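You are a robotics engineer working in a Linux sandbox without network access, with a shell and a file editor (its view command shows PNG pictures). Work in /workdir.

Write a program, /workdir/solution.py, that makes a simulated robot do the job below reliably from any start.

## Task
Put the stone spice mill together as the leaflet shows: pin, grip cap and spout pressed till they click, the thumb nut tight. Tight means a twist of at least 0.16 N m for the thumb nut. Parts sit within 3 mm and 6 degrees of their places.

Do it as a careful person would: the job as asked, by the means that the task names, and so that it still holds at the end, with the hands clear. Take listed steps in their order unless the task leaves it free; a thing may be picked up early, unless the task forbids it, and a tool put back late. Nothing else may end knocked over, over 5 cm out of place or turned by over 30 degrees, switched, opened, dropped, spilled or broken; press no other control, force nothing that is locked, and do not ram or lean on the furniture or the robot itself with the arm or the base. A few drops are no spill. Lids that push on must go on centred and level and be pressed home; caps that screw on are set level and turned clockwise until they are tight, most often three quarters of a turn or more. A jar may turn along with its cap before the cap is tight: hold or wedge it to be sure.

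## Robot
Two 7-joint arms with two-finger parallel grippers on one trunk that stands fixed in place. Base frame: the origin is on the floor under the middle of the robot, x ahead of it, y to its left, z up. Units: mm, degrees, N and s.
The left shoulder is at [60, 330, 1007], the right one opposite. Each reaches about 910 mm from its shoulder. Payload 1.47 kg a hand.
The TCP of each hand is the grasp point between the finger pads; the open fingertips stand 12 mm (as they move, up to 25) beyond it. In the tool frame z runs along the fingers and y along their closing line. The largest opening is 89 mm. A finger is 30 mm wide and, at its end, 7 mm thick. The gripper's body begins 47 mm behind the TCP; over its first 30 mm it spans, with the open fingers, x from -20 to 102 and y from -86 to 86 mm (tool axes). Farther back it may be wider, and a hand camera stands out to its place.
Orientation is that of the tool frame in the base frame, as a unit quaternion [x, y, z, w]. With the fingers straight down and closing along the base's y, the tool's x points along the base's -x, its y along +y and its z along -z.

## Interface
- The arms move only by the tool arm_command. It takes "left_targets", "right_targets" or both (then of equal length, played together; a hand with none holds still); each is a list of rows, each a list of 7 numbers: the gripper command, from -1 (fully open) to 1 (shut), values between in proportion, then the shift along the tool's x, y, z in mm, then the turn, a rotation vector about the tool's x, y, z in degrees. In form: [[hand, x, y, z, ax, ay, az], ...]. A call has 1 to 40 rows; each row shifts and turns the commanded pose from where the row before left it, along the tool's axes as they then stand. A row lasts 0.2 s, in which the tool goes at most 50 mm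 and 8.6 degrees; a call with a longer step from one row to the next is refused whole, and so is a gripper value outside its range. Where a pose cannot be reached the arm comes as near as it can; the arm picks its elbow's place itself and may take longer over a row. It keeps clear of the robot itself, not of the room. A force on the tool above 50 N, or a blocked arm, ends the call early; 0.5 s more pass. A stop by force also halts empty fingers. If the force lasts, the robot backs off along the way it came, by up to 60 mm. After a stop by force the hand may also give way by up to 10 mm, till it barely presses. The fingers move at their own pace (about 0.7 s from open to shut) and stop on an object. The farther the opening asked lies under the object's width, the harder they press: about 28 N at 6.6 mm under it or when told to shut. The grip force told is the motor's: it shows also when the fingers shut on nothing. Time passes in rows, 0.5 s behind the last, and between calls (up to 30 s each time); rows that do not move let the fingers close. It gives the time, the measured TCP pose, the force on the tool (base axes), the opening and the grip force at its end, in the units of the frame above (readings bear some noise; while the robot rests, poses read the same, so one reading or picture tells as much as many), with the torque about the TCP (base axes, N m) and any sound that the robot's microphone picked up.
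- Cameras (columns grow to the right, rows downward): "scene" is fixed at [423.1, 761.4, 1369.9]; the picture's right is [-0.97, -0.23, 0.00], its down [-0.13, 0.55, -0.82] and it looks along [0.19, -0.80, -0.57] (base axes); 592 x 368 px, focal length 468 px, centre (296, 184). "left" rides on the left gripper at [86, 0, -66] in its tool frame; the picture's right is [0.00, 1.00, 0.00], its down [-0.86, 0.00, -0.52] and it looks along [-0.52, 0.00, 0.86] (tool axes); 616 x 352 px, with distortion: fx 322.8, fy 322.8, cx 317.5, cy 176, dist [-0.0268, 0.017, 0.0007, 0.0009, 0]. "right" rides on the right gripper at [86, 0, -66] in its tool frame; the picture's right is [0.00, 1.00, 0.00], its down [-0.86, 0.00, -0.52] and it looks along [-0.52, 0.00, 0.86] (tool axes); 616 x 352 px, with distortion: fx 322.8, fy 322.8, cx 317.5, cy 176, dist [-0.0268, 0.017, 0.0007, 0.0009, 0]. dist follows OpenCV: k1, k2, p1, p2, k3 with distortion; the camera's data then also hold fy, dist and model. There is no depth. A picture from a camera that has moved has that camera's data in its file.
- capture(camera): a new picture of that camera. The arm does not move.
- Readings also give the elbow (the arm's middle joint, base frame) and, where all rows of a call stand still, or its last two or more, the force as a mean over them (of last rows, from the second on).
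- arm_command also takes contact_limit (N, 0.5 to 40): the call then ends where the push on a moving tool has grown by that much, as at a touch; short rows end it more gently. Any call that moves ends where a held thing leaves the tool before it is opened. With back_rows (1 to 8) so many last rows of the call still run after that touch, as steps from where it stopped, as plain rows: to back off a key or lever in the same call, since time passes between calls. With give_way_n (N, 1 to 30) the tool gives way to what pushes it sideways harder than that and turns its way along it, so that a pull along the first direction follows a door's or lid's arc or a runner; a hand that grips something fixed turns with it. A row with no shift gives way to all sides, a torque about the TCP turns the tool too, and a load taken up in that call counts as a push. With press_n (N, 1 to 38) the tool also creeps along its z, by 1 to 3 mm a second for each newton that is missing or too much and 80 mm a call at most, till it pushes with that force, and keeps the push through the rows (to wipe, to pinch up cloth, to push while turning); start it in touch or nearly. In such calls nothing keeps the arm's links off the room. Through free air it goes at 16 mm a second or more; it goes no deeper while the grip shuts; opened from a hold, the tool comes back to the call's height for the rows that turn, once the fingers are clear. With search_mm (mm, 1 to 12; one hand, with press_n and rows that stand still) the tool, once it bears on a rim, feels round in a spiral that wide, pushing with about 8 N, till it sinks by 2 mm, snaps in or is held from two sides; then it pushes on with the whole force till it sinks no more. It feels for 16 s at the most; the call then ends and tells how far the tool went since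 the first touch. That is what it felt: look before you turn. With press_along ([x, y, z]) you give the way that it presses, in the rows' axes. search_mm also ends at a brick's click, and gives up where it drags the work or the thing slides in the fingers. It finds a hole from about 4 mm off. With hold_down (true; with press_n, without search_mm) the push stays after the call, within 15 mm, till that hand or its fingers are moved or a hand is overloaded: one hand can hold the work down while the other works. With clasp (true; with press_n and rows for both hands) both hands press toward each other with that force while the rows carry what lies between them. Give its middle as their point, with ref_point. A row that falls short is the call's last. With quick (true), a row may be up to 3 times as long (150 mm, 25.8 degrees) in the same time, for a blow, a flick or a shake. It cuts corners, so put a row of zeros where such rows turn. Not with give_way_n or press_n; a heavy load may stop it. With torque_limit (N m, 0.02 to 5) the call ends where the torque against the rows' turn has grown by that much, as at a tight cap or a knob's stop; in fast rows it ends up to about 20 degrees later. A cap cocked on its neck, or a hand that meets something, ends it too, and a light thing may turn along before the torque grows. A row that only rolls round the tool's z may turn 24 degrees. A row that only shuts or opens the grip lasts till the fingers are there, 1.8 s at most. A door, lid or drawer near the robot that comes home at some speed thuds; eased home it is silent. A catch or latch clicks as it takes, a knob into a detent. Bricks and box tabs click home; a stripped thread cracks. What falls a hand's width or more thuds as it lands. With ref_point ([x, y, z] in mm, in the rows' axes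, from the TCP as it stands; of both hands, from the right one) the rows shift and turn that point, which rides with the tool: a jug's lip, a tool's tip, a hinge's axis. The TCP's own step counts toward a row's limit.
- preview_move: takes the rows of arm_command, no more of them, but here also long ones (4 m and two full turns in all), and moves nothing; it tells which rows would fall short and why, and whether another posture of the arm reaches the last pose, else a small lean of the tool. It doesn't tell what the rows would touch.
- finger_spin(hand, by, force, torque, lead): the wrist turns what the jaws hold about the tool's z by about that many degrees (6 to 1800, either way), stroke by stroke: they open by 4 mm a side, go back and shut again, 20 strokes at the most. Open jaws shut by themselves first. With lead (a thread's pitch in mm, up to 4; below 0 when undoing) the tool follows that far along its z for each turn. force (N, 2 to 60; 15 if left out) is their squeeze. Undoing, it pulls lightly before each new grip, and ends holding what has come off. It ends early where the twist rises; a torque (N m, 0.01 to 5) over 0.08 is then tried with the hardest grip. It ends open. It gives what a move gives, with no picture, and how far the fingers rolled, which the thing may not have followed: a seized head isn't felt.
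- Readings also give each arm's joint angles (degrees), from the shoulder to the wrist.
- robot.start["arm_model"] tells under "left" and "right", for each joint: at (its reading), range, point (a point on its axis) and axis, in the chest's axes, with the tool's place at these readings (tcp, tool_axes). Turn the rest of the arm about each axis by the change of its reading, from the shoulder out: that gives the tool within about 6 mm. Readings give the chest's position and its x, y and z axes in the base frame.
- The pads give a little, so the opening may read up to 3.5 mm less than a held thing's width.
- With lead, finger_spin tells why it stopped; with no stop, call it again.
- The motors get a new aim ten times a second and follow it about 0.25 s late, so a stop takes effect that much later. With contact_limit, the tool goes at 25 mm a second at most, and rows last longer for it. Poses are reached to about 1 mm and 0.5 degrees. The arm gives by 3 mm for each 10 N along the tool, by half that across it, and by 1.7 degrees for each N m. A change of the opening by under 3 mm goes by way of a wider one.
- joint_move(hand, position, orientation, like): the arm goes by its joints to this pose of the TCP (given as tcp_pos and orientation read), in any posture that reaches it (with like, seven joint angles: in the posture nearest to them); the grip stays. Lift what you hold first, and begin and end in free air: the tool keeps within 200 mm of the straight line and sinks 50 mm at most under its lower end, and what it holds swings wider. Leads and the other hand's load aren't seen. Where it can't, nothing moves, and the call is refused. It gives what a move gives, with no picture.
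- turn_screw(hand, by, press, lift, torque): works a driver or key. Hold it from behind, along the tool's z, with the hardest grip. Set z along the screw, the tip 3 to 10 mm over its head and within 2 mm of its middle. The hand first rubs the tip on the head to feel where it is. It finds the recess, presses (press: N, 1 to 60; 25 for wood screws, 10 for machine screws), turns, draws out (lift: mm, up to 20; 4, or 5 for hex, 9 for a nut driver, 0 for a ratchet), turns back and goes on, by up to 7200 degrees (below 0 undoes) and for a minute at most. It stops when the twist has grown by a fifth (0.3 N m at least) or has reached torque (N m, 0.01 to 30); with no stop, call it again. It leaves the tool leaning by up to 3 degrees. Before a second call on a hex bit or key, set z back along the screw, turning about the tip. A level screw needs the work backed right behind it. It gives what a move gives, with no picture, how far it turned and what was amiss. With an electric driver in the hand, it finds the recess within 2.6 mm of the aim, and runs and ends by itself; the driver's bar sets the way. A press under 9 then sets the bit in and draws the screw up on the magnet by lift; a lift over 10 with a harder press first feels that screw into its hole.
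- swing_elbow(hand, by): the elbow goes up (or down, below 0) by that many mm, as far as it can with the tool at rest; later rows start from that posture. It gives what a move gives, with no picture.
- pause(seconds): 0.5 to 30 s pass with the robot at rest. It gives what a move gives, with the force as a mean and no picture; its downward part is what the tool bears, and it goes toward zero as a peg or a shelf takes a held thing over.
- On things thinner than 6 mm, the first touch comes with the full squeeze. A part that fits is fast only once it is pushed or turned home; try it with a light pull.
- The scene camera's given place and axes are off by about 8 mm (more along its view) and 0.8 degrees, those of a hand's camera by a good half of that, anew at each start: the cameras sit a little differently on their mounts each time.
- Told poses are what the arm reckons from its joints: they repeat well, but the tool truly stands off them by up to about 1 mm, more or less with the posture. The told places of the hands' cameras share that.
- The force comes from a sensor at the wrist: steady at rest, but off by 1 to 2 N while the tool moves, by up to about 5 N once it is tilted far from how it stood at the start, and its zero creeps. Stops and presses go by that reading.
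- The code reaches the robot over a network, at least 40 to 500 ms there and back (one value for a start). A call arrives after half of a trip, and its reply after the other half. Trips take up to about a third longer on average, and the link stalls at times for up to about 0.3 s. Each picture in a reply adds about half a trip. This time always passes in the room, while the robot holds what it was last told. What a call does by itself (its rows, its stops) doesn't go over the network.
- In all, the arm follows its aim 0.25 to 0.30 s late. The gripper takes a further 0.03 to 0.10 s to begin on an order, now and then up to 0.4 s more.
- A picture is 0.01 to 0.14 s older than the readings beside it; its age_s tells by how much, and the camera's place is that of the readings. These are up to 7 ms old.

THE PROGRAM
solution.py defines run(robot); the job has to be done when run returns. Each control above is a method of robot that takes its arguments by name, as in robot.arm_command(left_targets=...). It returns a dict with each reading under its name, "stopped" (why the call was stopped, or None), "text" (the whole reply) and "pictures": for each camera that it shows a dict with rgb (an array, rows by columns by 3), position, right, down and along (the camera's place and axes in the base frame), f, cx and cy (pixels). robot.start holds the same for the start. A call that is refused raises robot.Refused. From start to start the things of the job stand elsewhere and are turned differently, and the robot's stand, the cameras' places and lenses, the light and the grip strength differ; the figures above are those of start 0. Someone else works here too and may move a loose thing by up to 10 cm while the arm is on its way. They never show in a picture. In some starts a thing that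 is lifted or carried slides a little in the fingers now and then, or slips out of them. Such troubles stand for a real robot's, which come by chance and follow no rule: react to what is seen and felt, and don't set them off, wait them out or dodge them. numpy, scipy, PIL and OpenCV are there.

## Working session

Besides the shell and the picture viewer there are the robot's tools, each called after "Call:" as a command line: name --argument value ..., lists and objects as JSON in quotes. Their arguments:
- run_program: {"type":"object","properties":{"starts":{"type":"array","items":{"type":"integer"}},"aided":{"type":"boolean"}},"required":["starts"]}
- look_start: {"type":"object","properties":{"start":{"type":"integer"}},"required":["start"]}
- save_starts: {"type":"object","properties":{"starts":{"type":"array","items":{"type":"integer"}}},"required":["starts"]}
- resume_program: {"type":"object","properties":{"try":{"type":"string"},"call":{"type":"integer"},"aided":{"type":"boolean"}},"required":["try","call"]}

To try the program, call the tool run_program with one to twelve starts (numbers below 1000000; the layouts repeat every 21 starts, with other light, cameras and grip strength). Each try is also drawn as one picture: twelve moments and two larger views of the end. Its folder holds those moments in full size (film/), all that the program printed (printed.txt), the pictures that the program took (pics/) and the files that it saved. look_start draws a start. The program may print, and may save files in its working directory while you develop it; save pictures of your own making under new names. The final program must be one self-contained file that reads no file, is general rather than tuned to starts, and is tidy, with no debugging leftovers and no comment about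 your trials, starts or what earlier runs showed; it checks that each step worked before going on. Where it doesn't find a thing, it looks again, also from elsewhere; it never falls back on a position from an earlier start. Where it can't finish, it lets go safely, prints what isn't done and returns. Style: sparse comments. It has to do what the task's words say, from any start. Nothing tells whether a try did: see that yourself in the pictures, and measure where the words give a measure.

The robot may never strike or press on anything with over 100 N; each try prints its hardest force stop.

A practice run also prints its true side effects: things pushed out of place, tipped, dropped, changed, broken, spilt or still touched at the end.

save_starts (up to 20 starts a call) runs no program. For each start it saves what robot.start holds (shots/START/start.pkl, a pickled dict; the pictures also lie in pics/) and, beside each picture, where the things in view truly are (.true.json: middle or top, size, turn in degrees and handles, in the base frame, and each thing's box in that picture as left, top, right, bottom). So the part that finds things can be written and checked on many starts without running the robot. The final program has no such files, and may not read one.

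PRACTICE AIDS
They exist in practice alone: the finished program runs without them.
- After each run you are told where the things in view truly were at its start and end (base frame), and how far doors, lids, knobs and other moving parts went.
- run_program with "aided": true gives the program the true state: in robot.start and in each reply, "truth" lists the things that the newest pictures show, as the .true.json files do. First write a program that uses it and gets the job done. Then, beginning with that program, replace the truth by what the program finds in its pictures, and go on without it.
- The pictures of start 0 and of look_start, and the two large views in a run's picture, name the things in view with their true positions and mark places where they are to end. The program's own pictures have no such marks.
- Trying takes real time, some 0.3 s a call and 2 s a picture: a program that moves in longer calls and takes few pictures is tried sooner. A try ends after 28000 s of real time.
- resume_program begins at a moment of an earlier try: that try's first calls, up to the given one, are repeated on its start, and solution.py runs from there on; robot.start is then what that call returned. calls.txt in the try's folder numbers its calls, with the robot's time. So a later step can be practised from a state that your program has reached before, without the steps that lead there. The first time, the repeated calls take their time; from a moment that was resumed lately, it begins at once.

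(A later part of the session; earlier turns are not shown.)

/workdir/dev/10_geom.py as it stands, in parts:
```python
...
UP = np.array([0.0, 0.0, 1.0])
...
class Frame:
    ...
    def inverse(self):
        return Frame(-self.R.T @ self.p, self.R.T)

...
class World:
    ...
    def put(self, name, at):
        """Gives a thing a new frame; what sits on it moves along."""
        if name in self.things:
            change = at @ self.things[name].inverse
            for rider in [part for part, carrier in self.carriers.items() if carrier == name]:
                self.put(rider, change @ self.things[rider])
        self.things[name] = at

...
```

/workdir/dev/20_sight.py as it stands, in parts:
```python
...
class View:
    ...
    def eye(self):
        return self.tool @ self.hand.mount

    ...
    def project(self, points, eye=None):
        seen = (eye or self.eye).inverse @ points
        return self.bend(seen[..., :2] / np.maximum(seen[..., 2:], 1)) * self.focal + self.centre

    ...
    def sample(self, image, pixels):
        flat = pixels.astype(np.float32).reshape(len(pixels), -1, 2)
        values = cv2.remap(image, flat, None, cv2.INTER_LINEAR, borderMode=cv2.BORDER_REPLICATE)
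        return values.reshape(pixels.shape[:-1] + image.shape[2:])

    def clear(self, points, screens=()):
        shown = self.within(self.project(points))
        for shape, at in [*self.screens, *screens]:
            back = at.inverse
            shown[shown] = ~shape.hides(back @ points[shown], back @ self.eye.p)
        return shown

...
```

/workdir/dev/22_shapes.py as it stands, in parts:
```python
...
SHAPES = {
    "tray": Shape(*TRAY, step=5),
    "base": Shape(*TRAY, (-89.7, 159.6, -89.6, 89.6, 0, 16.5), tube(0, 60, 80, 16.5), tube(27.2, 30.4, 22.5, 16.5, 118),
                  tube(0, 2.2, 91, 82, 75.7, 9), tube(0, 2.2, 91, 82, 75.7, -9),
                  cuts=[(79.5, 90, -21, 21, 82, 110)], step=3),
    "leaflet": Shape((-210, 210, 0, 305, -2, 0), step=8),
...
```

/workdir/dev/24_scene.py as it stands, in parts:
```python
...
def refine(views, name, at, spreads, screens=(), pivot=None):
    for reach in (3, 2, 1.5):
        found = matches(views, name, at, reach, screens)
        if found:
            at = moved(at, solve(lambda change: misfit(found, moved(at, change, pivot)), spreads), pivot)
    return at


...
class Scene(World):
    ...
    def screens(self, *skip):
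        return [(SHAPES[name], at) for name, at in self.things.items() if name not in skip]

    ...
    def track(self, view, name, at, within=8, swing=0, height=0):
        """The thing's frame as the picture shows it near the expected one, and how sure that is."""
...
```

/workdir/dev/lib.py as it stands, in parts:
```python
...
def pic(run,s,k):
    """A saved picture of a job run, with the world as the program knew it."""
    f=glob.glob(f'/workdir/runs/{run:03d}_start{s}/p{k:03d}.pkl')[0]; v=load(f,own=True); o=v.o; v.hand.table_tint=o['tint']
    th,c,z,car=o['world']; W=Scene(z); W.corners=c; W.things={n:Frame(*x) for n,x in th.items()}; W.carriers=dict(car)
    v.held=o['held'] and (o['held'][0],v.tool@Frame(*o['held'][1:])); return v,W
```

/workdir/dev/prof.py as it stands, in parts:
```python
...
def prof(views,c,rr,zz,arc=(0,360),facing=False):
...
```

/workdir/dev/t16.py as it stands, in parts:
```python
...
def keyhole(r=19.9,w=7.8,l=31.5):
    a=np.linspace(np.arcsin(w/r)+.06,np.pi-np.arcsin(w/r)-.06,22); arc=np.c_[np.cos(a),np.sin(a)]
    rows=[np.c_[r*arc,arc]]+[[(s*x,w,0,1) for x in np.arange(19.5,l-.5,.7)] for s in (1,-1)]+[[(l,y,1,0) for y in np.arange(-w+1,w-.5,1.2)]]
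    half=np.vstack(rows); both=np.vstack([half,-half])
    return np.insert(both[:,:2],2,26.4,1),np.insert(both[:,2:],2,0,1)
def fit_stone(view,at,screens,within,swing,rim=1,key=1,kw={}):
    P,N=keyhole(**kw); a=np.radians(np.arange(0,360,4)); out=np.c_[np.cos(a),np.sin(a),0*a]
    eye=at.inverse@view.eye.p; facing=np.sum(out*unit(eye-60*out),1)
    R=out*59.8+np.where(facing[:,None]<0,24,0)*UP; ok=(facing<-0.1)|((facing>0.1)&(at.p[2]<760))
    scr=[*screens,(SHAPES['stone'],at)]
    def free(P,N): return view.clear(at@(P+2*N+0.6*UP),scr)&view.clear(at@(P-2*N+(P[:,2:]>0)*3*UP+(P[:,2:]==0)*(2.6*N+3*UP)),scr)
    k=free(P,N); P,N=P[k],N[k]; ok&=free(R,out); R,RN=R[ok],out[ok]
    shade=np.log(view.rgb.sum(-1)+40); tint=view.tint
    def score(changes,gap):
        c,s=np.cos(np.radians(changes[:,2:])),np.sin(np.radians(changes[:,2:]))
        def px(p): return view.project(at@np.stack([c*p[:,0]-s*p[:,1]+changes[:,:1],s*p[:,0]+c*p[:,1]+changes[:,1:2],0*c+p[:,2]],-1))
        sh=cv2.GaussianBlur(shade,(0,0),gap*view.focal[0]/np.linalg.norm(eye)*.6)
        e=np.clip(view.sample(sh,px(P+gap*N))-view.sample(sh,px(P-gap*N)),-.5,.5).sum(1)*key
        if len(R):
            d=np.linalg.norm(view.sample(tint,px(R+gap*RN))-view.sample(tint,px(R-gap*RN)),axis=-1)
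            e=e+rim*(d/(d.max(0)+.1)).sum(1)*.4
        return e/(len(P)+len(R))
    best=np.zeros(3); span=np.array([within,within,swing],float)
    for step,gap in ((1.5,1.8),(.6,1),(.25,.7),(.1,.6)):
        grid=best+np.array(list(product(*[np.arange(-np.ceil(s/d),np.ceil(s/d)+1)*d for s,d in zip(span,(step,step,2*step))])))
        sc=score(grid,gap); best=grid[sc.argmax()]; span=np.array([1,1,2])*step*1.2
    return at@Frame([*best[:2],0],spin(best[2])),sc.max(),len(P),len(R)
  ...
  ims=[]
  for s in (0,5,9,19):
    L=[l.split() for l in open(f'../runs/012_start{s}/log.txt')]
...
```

View /tmp/m.png

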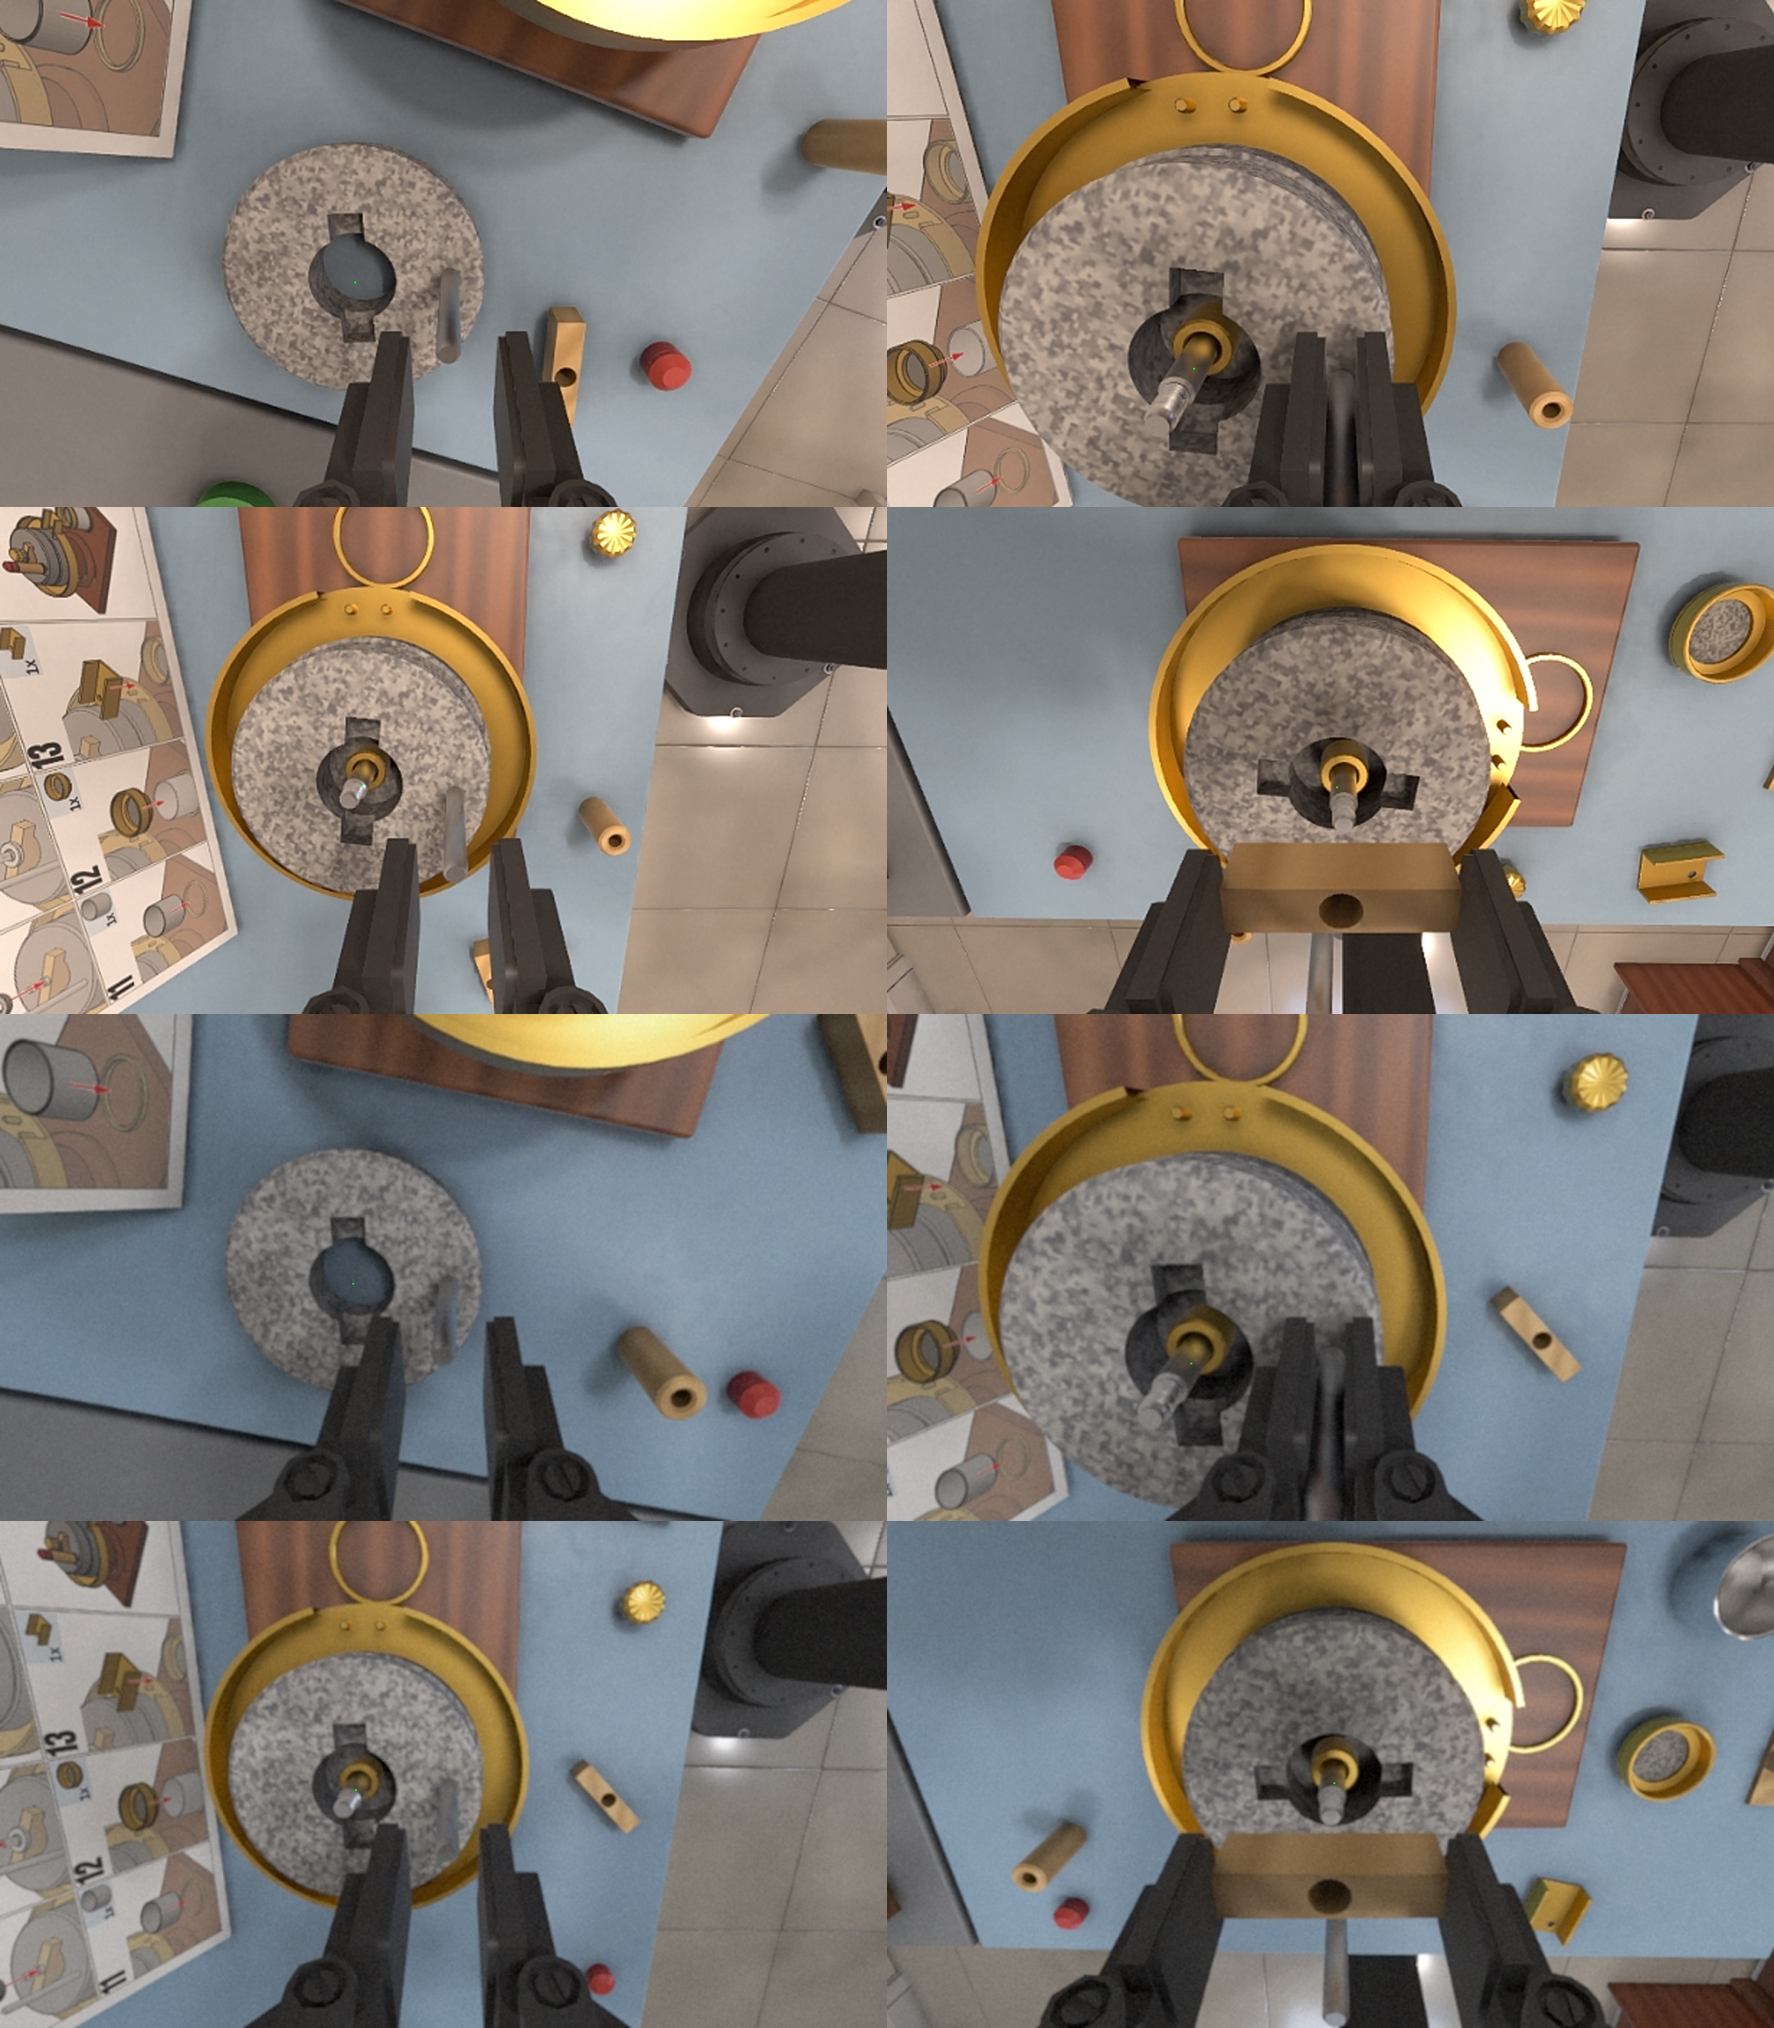

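```bash
cd /workdir/dev; export OMP_NUM_THREADS=1; sed -i "s/^    shade=np.log(view.rgb.sum/    if len(P)<20: return at,0,0,0\n    shade=np.log(view.rgb.sum/; s/for s in (0,5,9,19):/for s in (5,9,19):/" t16.py; python3 t16.py
```

```text
5 17 729  | [-0.45  0.13]   0.0 q0.37 | [-0.5   0.13]   0.0 q0.31 107 46 vs mill  mill err  0.1s
5 18 910  | [-0.08 -0.84]  -0.4 q0.30 | [-0.13 -0.85]  -0.4 q0.28 107 36 vs mill [ 0.67 -1.6 ] mill err [ 0.27  0.33 -0.24] 0.3s
5 19 833  | [0.34 0.29]   0.0 q0.39 | [0.04 0.32]   0.0 q0.33 92 36 vs mill [ 1.3  -1.47] mill err [-0.    0.36 -0.51] 0.3s
5 20 834  | [0.15 0.17]  -0.2 q0.38 | [-0.21  0.2 ]  -0.2 q0.33 93 36 vs mill [0.14 0.26] mill err [ 0.02  0.53 -0.37] 0.3s
5 21 833  | [-0.37  0.34]   0.1 q0.38 | [-0.62  0.32]   0.1 q0.34 93 36 vs mill [-2.2   1.57] mill err [-0.13  0.43 -0.53] 0.3s
5 22 834  | [-0.07  0.36]   0.0 q0.38 | [-0.36  0.29]   0.0 q0.34 93 36 vs mill [-0.02  0.28] mill err [-0.03  0.69 -0.38] 0.3s
5 23 834  | [0.06 0.02]   0.0 q0.36 | [ 0.06 -0.08]   0.0 q0.29 110 47 vs mill [-0.05  0.02] mill err [0.13 0.61 0.1 ] 0.3s
5 25 834  | [-0.13  0.56]  -0.5 q0.37 | [-0.13  0.56]  -0.4 q0.33 132 24 vs mill [0.46 0.45] mill err [-0.58  0.73 -0.28] 0.3s
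9 16 729  | [0.4  0.84]  -0.3 q0.39 | [0.4  0.84]  -0.3 q0.33 119 51 vs mill  mill err  0.1s
9 17 907  | [-0.16  0.3 ]   0.3 q0.35 | [-0.11  0.31]   0.3 q0.33 129 32 vs mill [-0.42 -1.68] mill err [0.28 0.03 0.24] 0.3s
9 18 834  | [ 0.39 -0.41]   0.3 q0.40 | [ 0.38 -0.31]   0.1 q0.36 118 30 vs mill [-0.13 -1.13] mill err [ 0.49 -0.27  0.26] 0.3s
9 19 834  | [ 0.37 -0.21]   0.1 q0.40 | [ 0.37 -0.11]   0.3 q0.36 119 30 vs mill [-0.33 -0.21] mill err [0.68 0.04 0.2 ] 0.3s
9 20 834  | [-0.04 -0.69]  -0.1 q0.41 | [-0.06 -0.49]   0.3 q0.37 121 32 vs mill [-2.53  0.76] mill err [ 0.46 -0.37 -0.01] 0.4s
9 21 834  | [0.2  0.78]   0.3 q0.41 | [0.21 0.68]   0.3 q0.34 126 44 vs mill [-2.35  0.62] mill err [0.62 0.22 0.48] 0.4s
9 23 834  | [0.   0.77]   0.0 q0.39 | [0.2  0.78]   0.0 q0.34 136 26 vs mill [-2.42  0.88] mill err [ 0.52 -0.04  0.23] 0.3s
9 24 834  | [-0.04  0.66]   0.0 q0.39 | [-0.04  0.66]   0.0 q0.34 136 26 vs mill [-2.5   0.99] mill err [ 0.57 -0.25  0.17] 0.3s
9 25 834  | [-0.33  0.54]   0.1 q0.39 | [-0.28  0.55]   0.1 q0.35 136 25 vs mill [-2.48  0.95] mill err [ 0.25 -0.33  0.01] 0.3s
9 26 834  | [ 1.3 -2. ]   4.0 q0.00 | [ 1.3 -2. ]   4.0 q0.00 0 0 vs mill [ 0.02 -0.41] mill err [-0.76 -1.8   0.2 ] 0.2s
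19 17 729  | [ 0.91 -0.02]   0.0 q0.36 | [ 0.81 -0.03]   0.2 q0.31 101 48 vs mill  mill err  0.1s
19 18 906  | [ 1.47 -1.54]   1.2 q0.29 | [ 1.41 -1.49]   1.3 q0.27 91 36 vs mill [-1.37 -2.19] mill err [ 1.96  0.37 -1.02] 0.3s
19 19 833  | [ 1.63 -1.02]   0.0 q0.39 | [ 1.29 -1.15]   0.2 q0.33 84 36 vs mill [ 0.12 -1.25] mill err [ 1.58  0.01 -1.15] 0.3s
19 20 833  | [ 0.64 -1.09]   0.1 q0.38 | [ 0.49 -1.15]   0.3 q0.33 87 36 vs mill [-0.51 -0.23] mill err [ 1.19 -0.12 -1.15] 0.3s
19 21 834  | [ 1.13 -1.06]   0.6 q0.38 | [ 0.99 -1.17]   0.8 q0.33 83 36 vs mill [-1.47  0.89] mill err [ 0.6  -0.2   0.13] 0.3s
19 22 833  | [ 0.49 -0.45]   0.5 q0.38 | [ 0.35 -0.56]   0.7 q0.33 90 37 vs mill [0.17 0.03] mill err [ 1.32  0.27 -1.24] 0.3s
19 23 833  | [ 0.6  -0.55]   0.8 q0.38 | [ 0.5  -0.55]   0.8 q0.33 90 37 vs mill [-2.89  1.29] mill err [ 1.43 -0.17 -1.35] 0.3s
19 24 833  | [ 0.95 -0.52]   0.8 q0.39 | [ 0.96 -0.67]   0.8 q0.31 106 46 vs mill [-2.71  0.95] mill err [ 1.63  0.21 -1.43] 0.3s
19 26 833  | [0.6  0.06]   0.1 q0.36 | [0.6  0.16]   0.2 q0.31 129 26 vs mill [-2.39  1.21] mill err [ 0.95  0.54 -1.34] 0.3s
19 27 833  | [0.77 0.62]   0.1 q0.36 | [0.77 0.62]   0.1 q0.32 130 26 vs mill [-2.38  1.1 ] mill err [ 1.11  1.22 -1.33] 0.3s
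```

```bash
cd /workdir/runs/012_start0; grep -n -A28 "plan bar" log.txt | head -52 | cut -c1-170;  grep -A14 "held bar" trace.txt | head -20 | cut -c1-400
```

```text
44:182s #57 p20 plan bar 7.4 (('left', 1, 7, 270), 0) None
45-189s #59 p21  pick bar [ 0.1 -0.1  0. ] 0.3 0.79 true[ 0.5 -0.8  0.3] yaw-0.4
46-194s #61 p21  shut 59.8 [-0.6  0.1  0.7] [-0.2 -0.3  0.3]
47-201s #63 p21 TROUBLE bar the drive bar slipped out of the fingers
48-206s #66 p22 find bar 0.89 [624.  241.2 729.7] 0 None
49:206s #66 p22 plan bar 7.4 (('left', 1, 7, 270), 2) None
50-211s #68 p23  pick bar [-0.2 -0.8  0. ] -0.1 0.81 true[ 0.3 -0.4  0.3] yaw-0.2
51-217s #70 p23  shut 59.8 [ 0.9 -0.3  0.2] [-0.2 -0.1  0.4]
52-225s #73 p24  held bar [-0.  -0.  -0.7] 0.81 true[ 0.2  0.1 -0.7] yaw-0.4
53-225s #73 p24  mill [-0.5  0.   0.1] -0.0 0.7
54-225s #73 p24  on stone [0.5 0.3 0. ] -3.7 0.26 [ -0.4   0.8 104.2]
55-230s #74 p24  down bar [-0.1 -0.4 21.7] [-0.8 -0.1 -0.1] False
56-234s #75 p24  felt [-0.3 -0.   9.6] [-0.1 -0.6  0.9] False
57-239s #76 p24  felt [-0.  -0.3  9.6] [-1.9  0.1  4.5] False
58-243s #79 p25  held bar [-0.   0.  -0.6] 0.74 true[ 0.1 -0.1 -0.1] yaw0.2 tilt1
59-243s #79 p25  mill [ 0.2 -0.   0.2] -0.1 0.71
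60-243s #79 p25  on stone [0.5 0.5 0. ] -1.6 0.25 [ -0.6   0.9 104.2]
61-249s #80 p25  down bar [-0.1  0.2  9.6] [-0.9 -0.1  0.6] False
62-253s #81 p25  felt [0.1 0.  9.4] [-0.6 -0.7  4.1] False
63-258s #82 p25  felt [0.  0.3 9.4] [-1.1  0.2  3.3] False
64-263s #86 p26  held bar [-0.  -0.  -3.3] 0.73 true[ 0.7 -0.  -2.9] yaw-0.2
65-266s #88 p27  held bar [-0.  0.  0.] 0.76 true[ 0.6 -0.5  1.6] yaw-0.3 tilt1
66-266s #88 p27  mill [ 0.2  0.1 -0.6] 0.0 0.71
67-266s #88 p27  on stone [0.5 0.4 0. ] -1.4 0.22 [ -0.5   0.8 104.2]
68-272s #89 p27  down bar [ 0.1  0.4 22.2] [-0.7 -0.4  0.6] False
69-276s #90 p27  felt [-1.   0.3  9. ] [-1.  -0.7  0.9] False
70-280s #91 p27  felt [-0.7 -0.6  8.6] [-2.4  0.3  4.8] False
71-283s #92 p27 TROUBLE bar the drive bar does not go on
72-292s #96 p28  held bar [0. 0. 0.] 0.71 true[ 0.6 -0.3  0.7] yaw-0.2 tilt2
73:299s #98 p28 plan bar 7.4 (('left', 1, 7, 270), 6) None
74-301s #100 p29  pick bar [ 1.  -0.6  0. ] 0.1 0.83 true[ 0.7 -0.2  0.3] yaw-0.3
75-306s #102 p29  shut 59.8 [0.2 0.1 0.6] [-0.5 -0.2  0.4]
76-313s #105 p30  held bar [-0.  -0.  -0.2] 0.74 true[ 0.2 -0.5  0.2] yaw0.2
77-313s #105 p30  mill [-0.1 -0.1  0.5] 0.0 0.7
78-313s #105 p30  on stone [ 0.4 -0.1  0. ] 3.8 0.23 [ -0.    0.8 104.2]
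79-318s #106 p30  down bar [ 0.  -0.1 22. ] [-0.7 -0.2  0.7] False
80-322s #107 p30  felt [-0.9 -0.2  8.6] [-0.5  0.   1.2] False
81-327s #108 p30  felt [-0.1 -0.5  8.9] [-1.8  0.   3.6] False
82-332s #112 p31  held bar [-0.  -0.   0.2] 0.64 true[-0.2 -0.7  0.3] yaw0.4 tilt2
83-332s #112 p31  mill [ 0.1  0.1 -0.2] -0.1 0.71
84-332s #112 p31  on stone [0.5 0.3 0. ] -1.4 0.23 [ -0.4   0.9 104.2]
85-338s #113 p31  down bar [-0.1  0.2  9. ] [-0.5 -0.6  1. ] False
86-343s #114 p31  felt [-0.2 -0.4  8.8] [-1.3  0.2  3.2] False
87-347s #115 p31  felt [-0.1 -0.5  8.8] [-2.   0.5  4.7] False
88-351s #118 p32  held bar [-0.  -0.   0.2] 0.65 true[ 0.1  0.1 -0.3] yaw-0.5 tilt2
89-351s #118 p32  mill [-0.3 -0.2  0. ] -0.1 0.71
90-351s #118 p32  on stone [0.6 0.2 0. ] -0.6 0.22 [ -0.3   0.9 104.2]
91-357s #119 p32  down bar [-0.2  0.2  9.1] [-0.5 -0.9  0.5] False
92-361s #120 p32  felt [-0.2  0.2  9.1] [-2.1  0.1  4.6] False
93-366s #121 p32  felt [-0.4  0.1  9. ] [-1.2  0.   3.8] False
94-368s #122 p32 TROUBLE bar the drive bar does not go on
95-376s #125 p33  held bar [-0.  -0.   0.2] 0.54 true[-0.3 -0.1  0.6] yaw-0.2 tilt2
##  held bar [-0.  -0.  -0.7] 0.81 true[ 0.2  0.1 -0.7] yaw-0.4
##  mill [-0.5  0.   0.1] -0.0 0.7
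##  on stone [0.5 0.3 0. ] -3.7 0.26 [ -0.4   0.8 104.2]
#74 230.2 l n21 {'contact_limit': 5} p[703.4  79.  907.3] hd-1 ln7 miss24.4 F[-0.8 -0.1 -0.1] T[ 0.06 -0.02  0.  ] w59.8 g27.6 q[1, 48, 35, 66, -31, 68, 36] ['stopped in row 15 (left hand): the force on the tool changed by as much as was asked; the commanded pose now l']
##  down bar [-0.1 -0.4 21.7] [-0.8 -0.1 -0.1] False
#75 234.4 l n5 {'press_n': 8, 'search_mm': 3} p[703.2  79.4 895.2] hd-0 ln8 miss12.5 F[-0.1 -0.6  0.9] T[0.01 0.   0.  ] w59.8 g27.7 q[1, 48, 35, 68, -31, 66, 36] ['the left tool went since the first touch: [-0.4, 0.7, -13.0]', 'stopped in row 5 (left hand): it sank and bears again, or is held from two sides; the commanded pose is now th']
##  felt [-0.3 -0.   9.6] [-0.1 -0.6  0.9] False
#76 238.8 l n17 {'press_n': 4} p[703.5  79.1 895.2] hd-1 ln8 miss0.7 F[-1.9  0.1  4.5] T[0.12 0.03 0.  ] w59.8 g27.5 q[1, 48, 34, 68, -31, 66, 36] []
##  felt [-0.  -0.3  9.6] [-1.9  0.1  4.5] False
#77 241.3 l n7 {} p[703.5  79.1 943.4] hd-1 ln8 miss2.2 F[-0.6 -0.2  0. ] T[ 0.02 -0.08 -0.01] w59.8 g27.5 q[3, 46, 35, 62, -29, 72, 34] []
#78 243.0 l n3 {} p[703.   79.9 943.3] hd-0 ln7 miss3.0 F[-0.6 -0.3  0.3] T[ 0.04 -0.07 -0.01] w59.8 g27.9 q[3, 46, 34, 62, -29, 73, 34] []
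##  held bar [-0.   0.  -0.6] 0.74 true[ 0.1 -0.1 -0.1] yaw0.2 tilt1
##  mill [ 0.2 -0.   0.2] -0.1 0.71
##  on stone [0.5 0.5 0. ] -1.6 0.25 [ -0.6   0.9 104.2]
#80 248.6 l n21 {'contact_limit': 5} p[703.6  79.6 895.4] hd-0 ln7 miss12.6 F[-0.9 -0.1  0.6] T[-0.01 -0.04 -0.01] w59.8 g27.8 q[2, 48, 33, 67, -30, 66, 36] ['stopped in row 17 (left hand): the force on the tool changed by as much as was asked; the commanded pose now l']
##  down bar [-0.1  0.2  9.6] [-0.9 -0.1  0.6] False
#81 253.2 l n17 {'press_n': 4} p[703.8  79.4 895.2] hd-0 ln7 miss0.8 F[-0.6 -0.7  4.1] T[-0.01 -0.03  0.  ] w59.8 g27.9 q[2, 48, 33, 67, -29, 66, 35] []
##  felt [0.1 0.  9.4] [-0.6 -0.7  4.1] False
#82 257.6 l n17 {'press_n': 4} p[703.7  79.7 895.2] hd-0 ln8 miss0.6 F[-1.1  0.2  3.3] T[ 0.08 -0.04  0.  ] w59.8 g27.9 q[2, 47, 32, 68, -29, 65, 35] []
##  felt [0.  0.3 9.4] [-1.1  0.2  3.3] False
```

View /tmp/m.png

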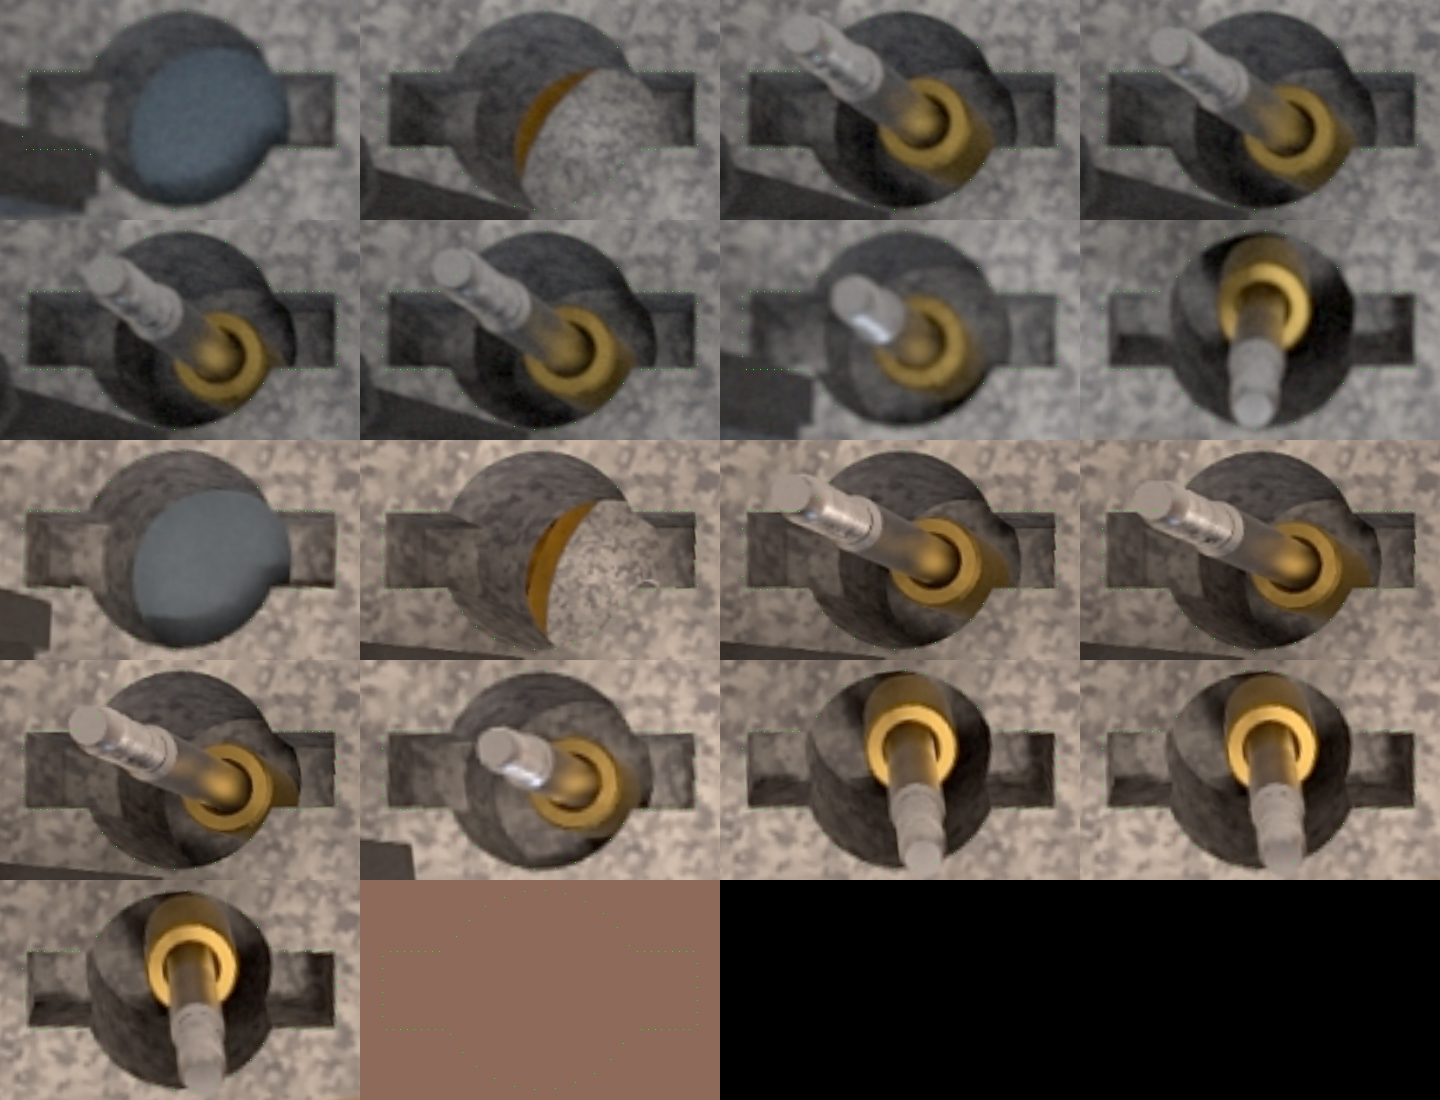

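```bash
cd /workdir/dev; export OMP_NUM_THREADS=1; cat > t17.py <<'E'
from t16 import *
v,W=pic(12,0,21); print({t['name']:t['size'] for t in v.o['truth']})
res=[]
for s,k in ((0,18),(0,19),(0,24),(0,25),(5,19),(5,25),(9,18),(9,19),(9,23),(9,24),(19,19),(19,26)):
    v,W=pic(12,s,k); t=v.truth['stone']; b=W.things['base']
    if v.held and v.held[0]!='stone': v.screens.append((SHAPES[v.held[0]],v.held[1]))
    b,q=W.track(v,'base',Frame([*b.p[:2],W.table_z],b.R),10,0,.5); W.put('base',b); t=Frame([*t.p[:2],b.p[2]+104],t.R)
    f,*_=fit_stone(v,t,W.screens('stone'),3,4); P,N=keyhole(); ok=v.clear(f@(P-2*N+3*UP),W.screens('stone'))&v.clear(f@(P+2*N),W.screens('stone'))
    d=np.arange(-2,2.01,.05); prof=v.sample(v.rgb.sum(-1),v.project(f@(P[:,None]+d[:,None]*N[:,None])))
    g={'arc':np.hypot(*P[:,:2].T)<19.95,'y+':N[:,1]==1,'y-':N[:,1]==-1,'x+':N[:,0]==1,'x-':N[:,0]==-1}; o={}
    for n,m in g.items():
        if (m&ok).sum()>4: p=prof[m&ok].mean(0); gr=p[16:]-p[:-16]; o[n]=d[8:-8][gr.argmax()]
    res.append([o['arc'],(o.get('y+',np.nan)+o.get('y-',np.nan))/2,(o.get('x+',np.nan)+o.get('x-',np.nan))/2]); print(s,k,{n:round(x,2) for n,x in o.items()})
print(np.nanmedian(res,0)+[19.9,7.8,31.5])
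E
python3 t17.py
```

```text
{'spice mill base': [250.0, 180.0, 104.0], 'top millstone': [120.0, 120.0, 97.0], 'brass spacer': [20.0, 20.0, 16.0], 'drive bar': [60.0, 15.0, 20.0], 'steel washer': [26.0, 26.0, 4.0], 'leather washer': [26.0, 26.0, 5.0], 'mill grip': [22.0, 22.0, 55.0], 'flour cup': [52.0, 52.0, 36.0], 'flour sieve': [56.0, 56.0, 21.0], 'pivot pin': [10.0, 10.0, 76.0], 'thumb nut': [28.0, 28.0, 19.0], 'grip cap': [22.0, 22.0, 19.0], 'flour spout': [49.0, 38.0, 18.0], 'stick holder': [260.0, 44.0, 28.0], 'spice mill leaflet': [420.0, 193.0, 265.0]}
0 18 {'arc': np.float64(-0.1), 'y+': np.float64(-0.3), 'y-': np.float64(-0.15), 'x+': np.float64(-0.5), 'x-': np.float64(-0.8)}
0 19 {'arc': np.float64(-0.05), 'y+': np.float64(-0.05), 'y-': np.float64(-0.3), 'x+': np.float64(-0.55), 'x-': np.float64(-0.75)}
0 24 {'arc': np.float64(-0.15), 'y+': np.float64(-0.15), 'y-': np.float64(-0.45), 'x+': np.float64(-0.65), 'x-': np.float64(-0.9)}
0 25 {'arc': np.float64(-0.15), 'y+': np.float64(-0.1), 'y-': np.float64(-0.4), 'x+': np.float64(-0.7), 'x-': np.float64(-0.85)}
5 19 {'arc': np.float64(-0.15), 'y+': np.float64(-0.25), 'y-': np.float64(-0.35), 'x+': np.float64(-0.5)}
5 25 {'arc': np.float64(-0.2), 'y+': np.float64(-0.35), 'y-': np.float64(-0.4), 'x+': np.float64(-0.6), 'x-': np.float64(-1.1)}
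9 18 {'arc': np.float64(-0.1), 'y+': np.float64(-0.35), 'y-': np.float64(-0.2), 'x+': np.float64(-0.6), 'x-': np.float64(-0.8)}
9 19 {'arc': np.float64(-0.1), 'y+': np.float64(-0.3), 'y-': np.float64(-0.15), 'x+': np.float64(-0.65), 'x-': np.float64(-0.7)}
9 23 {'arc': np.float64(-0.1), 'y+': np.float64(-0.05), 'y-': np.float64(-0.3), 'x+': np.float64(-0.75), 'x-': np.float64(-0.8)}
9 24 {'arc': np.float64(-0.15), 'y+': np.float64(-0.1), 'y-': np.float64(-0.25), 'x+': np.float64(-0.75), 'x-': np.float64(-0.75)}
19 19 {'arc': np.float64(-0.1), 'y+': np.float64(-0.3), 'y-': np.float64(-0.25), 'x+': np.float64(-0.7)}
19 26 {'arc': np.float64(-0.3), 'y+': np.float64(-0.3), 'y-': np.float64(-0.45), 'x+': np.float64(-0.6), 'x-': np.float64(-1.15)}
[19.77  7.54 30.74]
```

```bash
cd /workdir/dev; export OMP_NUM_THREADS=1; cat > t18.py <<'E'
from t16 import *
for s,ks in ((0,(19,20,24,25,27)),(5,(22,23,25)),(9,(20,21,23,24)),(19,(23,24,26,27))):
  for k in ks:
    v,W=pic(12,s,k); t=v.truth['stone']; b=W.things['base']
    if v.held and v.held[0]!='stone': v.screens.append((SHAPES[v.held[0]],v.held[1]))
    W.things['stone']=Frame([*t.p[:2],W.table_z+104],t.R); out=''
    for hz in (0.5,3):
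        b,q=W.track(v,'base',Frame([*b.p[:2],W.table_z],b.R),10,0,hz); W.put('base',b)
        f,*_=fit_stone(v,Frame([*t.p[:2],b.p[2]+104],t.R),W.screens('stone'),3,4,rim=0,kw=dict(r=19.8,w=7.55,l=30.75))
        out+=f' {(b.inverse@f).p[:2]} z{b.p[2]:.1f}'
    e=b.inverse@v.eye.p; sp=refine([v],'spacer',b@Frame([0,0,104]),[1,1,0,0,0,0],W.screens('spacer')); pn=refine([v],'pin',b@Frame([0,0,82]),[1,1,0,0,0,0],W.screens('pin'))
    print(s,k,out,'slope',e[:2]/(e[2]-130),'spacer',(b.inverse@sp).p[:2],'pin',(b.inverse@pn).p[:2])
E
python3 t18.py
```

```text
0 19  [-0.04  0.34] z730.1 [-0.04  0.34] z730.1 slope [ 0.59 -0.32] spacer [ 0.17 -0.26] pin [ 0.35 -0.26]
0 20  [0.28 0.43] z730.3 [0.28 0.43] z730.3 slope [ 0.37 -0.2 ] spacer [ 0.33 -0.44] pin [ 0.72 -0.49]
0 24  [-0.04  0.74] z730.4 [-0.03  0.84] z730.4 slope [-0.02  0.52] spacer [ 0.4  -0.05] pin [0.11 0.28]
0 25  [0.04 0.82] z730.6 [-0.07  0.83] z730.6 slope [-0.02  0.52] spacer [ 0.29 -0.1 ] pin [-0.03  0.23]
0 27  [-0.09  0.73] z730.0 [-0.09  0.83] z730.0 slope [-0.02  0.52] spacer [ 0.34 -0.08] pin [-0.01  0.24]
5 22  [-0.05  0.26] z729.6 [-0.05  0.26] z729.6 slope [ 0.52 -0.37] spacer [ 0.35 -0.24] pin [ 0.06 -0.37]
5 23  [0.6  0.02] z730.1 [0.6  0.02] z730.1 slope [ 0.32 -0.22] spacer [ 0.08 -0.22] pin [ 0.05 -0.38]
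5 25  [0.7 0.5] z729.7 [0.78 0.51] z729.8 slope [0.03 0.47] spacer [0.48 0.08] pin [0.14 0.17]
9 20  [-2.73  0.78] z730.0 [-2.73  0.78] z730.0 slope [ 0.57 -0.34] spacer [ 0.75 -0.1 ] pin [ 0.15 -0.19]
9 21  [-2.22  0.53] z730.5 [-2.22  0.53] z730.5 slope [ 0.35 -0.21] spacer [ 0.43 -0.57] pin [ 0.35 -0.32]
9 23  [-2.45  1.01] z730.2 [-2.45  1.01] z730.2 slope [-0.01  0.52] spacer [ 0.02 -0.17] pin [0.   0.17]
9 24  [-2.6   1.09] z730.2 [-2.6   1.09] z730.2 slope [-0.01  0.52] spacer [-0.2  -0.39] pin [-0.09  0.22]
19 23  [-2.97  1.47] z728.5 [-2.98  1.47] z728.5 slope [ 0.47 -0.35] spacer [-0.04 -0.29] pin [-0.14 -0.24]
19 24  [-2.32  1.  ] z728.6 [-2.42  0.99] z728.5 slope [ 0.29 -0.21] spacer [ 0.01 -0.47] pin [ 0.3 -0.2]
19 26  [-2.02  1.16] z728.6 [-2.02  1.15] z728.5 slope [0.02 0.45] spacer [ 0.24 -0.39] pin [-0.09  0.01]
19 27  [-2.15  1.1 ] z728.7 [-2.15  1.09] z728.6 slope [0.02 0.44] spacer [ 0.12 -0.51] pin [-0.07 -0.08]
```

```bash
cd /workdir/dev; export OMP_NUM_THREADS=1; grep -A32 "plan cup" ../runs/012_start19/log.txt | cut -c1-150; grep -A8 "plan cup" ../runs/012_start5/log.txt | cut -c1-150; grep -A12 "held sieve" ../runs/012_start19/trace.txt | cut -c1-260 | head -14
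```

```text
871s #313 p66 plan cup 1.9 (('right', 0, 21, 0), 5) None
882s #316 p67  pick cup [-0.1 -0.5  0. ] 0.0 0.67 true[-0.3 -0.2 -0.5]
886s #318 p67  shut 51.8 [ 1.  -0.7  1.6] [-0.2  0.8  2.2]
891s #321 p68  held cup [ 0.   0.1 -0.7] 0.74 true[ 0.2  0.1 -0.3]
891s #321 p68  mill [-0.4  1.1  0.3] -0.2 0.48
895s #322 p68  down cup [ 0.7 -0.7  1.2] [-0.1  0.4  0.6] False
897s #324 p69  mill [-0.1 -0.2  0.5] 0.2 0.48
897s #324 p69  placed cup [-0.3  0.1 -0.1] 0.65 true[-0.2  0.1  0.2]
897s #324 p69 plan sieve 0.6 (('right', 0, 14, 0), 9) None
902s #326 p70  pick sieve [-0.6  0.5  0. ] 0.0 0.49 true[-0.7 -0.7 -0.5]
907s #328 p70  shut 55.1 [0.4 0.4 0.2] [0.  0.6 0.4]
914s #331 p71  held sieve [-0.  -0.1 -0.7] 0.52 true[ 0.2 -0.3 -0.5]
914s #331 p71  mill [0.2 0.3 0. ] -0.1 0.4
919s #333 p72  mill found 0.27 [490.  -96.4 730.5]
924s #335 p73  mill found 0.29 [ 427.8 -130.3  730.5]
924s #335 p73 TROUBLE sieve the mill is not in sight
933s #338 p73 TROUBLE sieve the right hand fell short
936s #341 p73 TROUBLE sieve the right hand fell short
939s #344 p73 TROUBLE sieve the right hand fell short
942s #347 p73 TROUBLE sieve the right hand fell short
945s #350 p73 TROUBLE sieve the right hand fell short
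948s #353 p73 TROUBLE sieve the right hand fell short
951s #356 p73 TROUBLE sieve the right hand fell short
692s #213 p46 plan cup 1.9 (('right', 0, 21, 0), -1) None
703s #216 p47  pick cup [-0.2  0.4  0. ] 0.0 0.66 true[-0.5 -1.   0.9]
709s #218 p47  shut 50.7 [0.2 0.3 0.1] [ 0.6 -0.2  2.1]
714s #221 p48  held cup [  0.   -0.1 -19.8] 0.62 true[  0.3  -1.5 -20.1]
716s #223 p49  held cup [-0.  0. -0.] 0.7 true[-0.1 -0.6  0.6]
716s #223 p49  mill [-0.4  0.  -0.6] -0.0 0.49
720s #224 p49 TROUBLE cup the flour cup slipped out of the fingers
727s #227 p50 find cup 0.22 [457.2 -51.5 755. ] 90 None
731s #229 p51 find cup 0.17 [457.1 -56.5 755. ] 90 None
##  held sieve [-0.  -0.1 -0.7] 0.52 true[ 0.2 -0.3 -0.5]
##  mill [0.2 0.3 0. ] -0.1 0.4
#332 918.6 r n19 {} p[ 615.3  -16.4 1059. ] hd29 ln13 miss1.5 F[-0.2  0.9 -0.3] T[-0.14  0.   -0.04] w55.1 g28.0 q[161, -47, -98, 75, -53, 83, 26] []
##  mill found 0.27 [490.  -96.4 730.5]
#334 924.5 r n6 {} p[ 553.9  -50.1 1059.2] hd29 ln13 miss1.6 F[ 0.1  0.8 -0.1] T[-0.14  0.04 -0.03] w55.1 g27.8 q[142, -42, -85, 94, -48, 78, 30] []
##  mill found 0.29 [ 427.8 -130.3  730.5]
## TROUBLE sieve the mill is not in sight
#336 930.0 r n3 {} p[ 553.9  -50.1 1059.2] hd29 ln13 miss1.6 F[ 0.   0.7 -0.2] T[-0.12  0.02 -0.02] w55.1 g27.8 q[142, -42, -85, 94, -48, 78, 30] []
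#337 931.9 r n27 {} p[ 563.8   84.9 1059.5] hd37 ln13 miss306.5 F[-0.2  1.2  0.2] T[-0.18  0.03 -0.05] w55.1 g27.4 q[176, -54, -92, 69, -62, 89, 29] ['right hand out of reach, approached as far as the arm can: row 6 (row 6: joint 1 at its end (1 is at the shou
#338 933.0 r n22 {} p[ 565.    90.1 1044.4] hd37 ln13 miss290.5 F[ 0.1  0.7 -0.2] T[-0.12  0.04 -0.02] w55.1 g27.3 q[176, -55, -93, 70, -63, 88, 30] ['right hand out of reach, approached as far as the arm can: row 2 (row 2: joint 1 at its end (1 is at the shou
## TROUBLE sieve the right hand fell short
#339 934.2 r n3 {} p[ 564.9   90.  1044.6] hd37 ln13 miss0.2 F[ 0.1  0.8 -0.1] T[-0.13  0.05 -0.03] w55.1 g28.4 q[176, -55, -93, 70, -63, 88, 30] []
#340 935.1 r n20 {} p[ 564.9   90.  1044.6] hd37 ln13 miss298.8 F[ 0.2  0.7 -0.1] T[-0.11  0.06 -0.02] w55.1 g27.5 q[176, -55, -93, 70, -63, 88, 30] ['right hand out of reach, approached as far as the arm can: row 1 (row 1: joint 1 at its end (1 is at the shou
```

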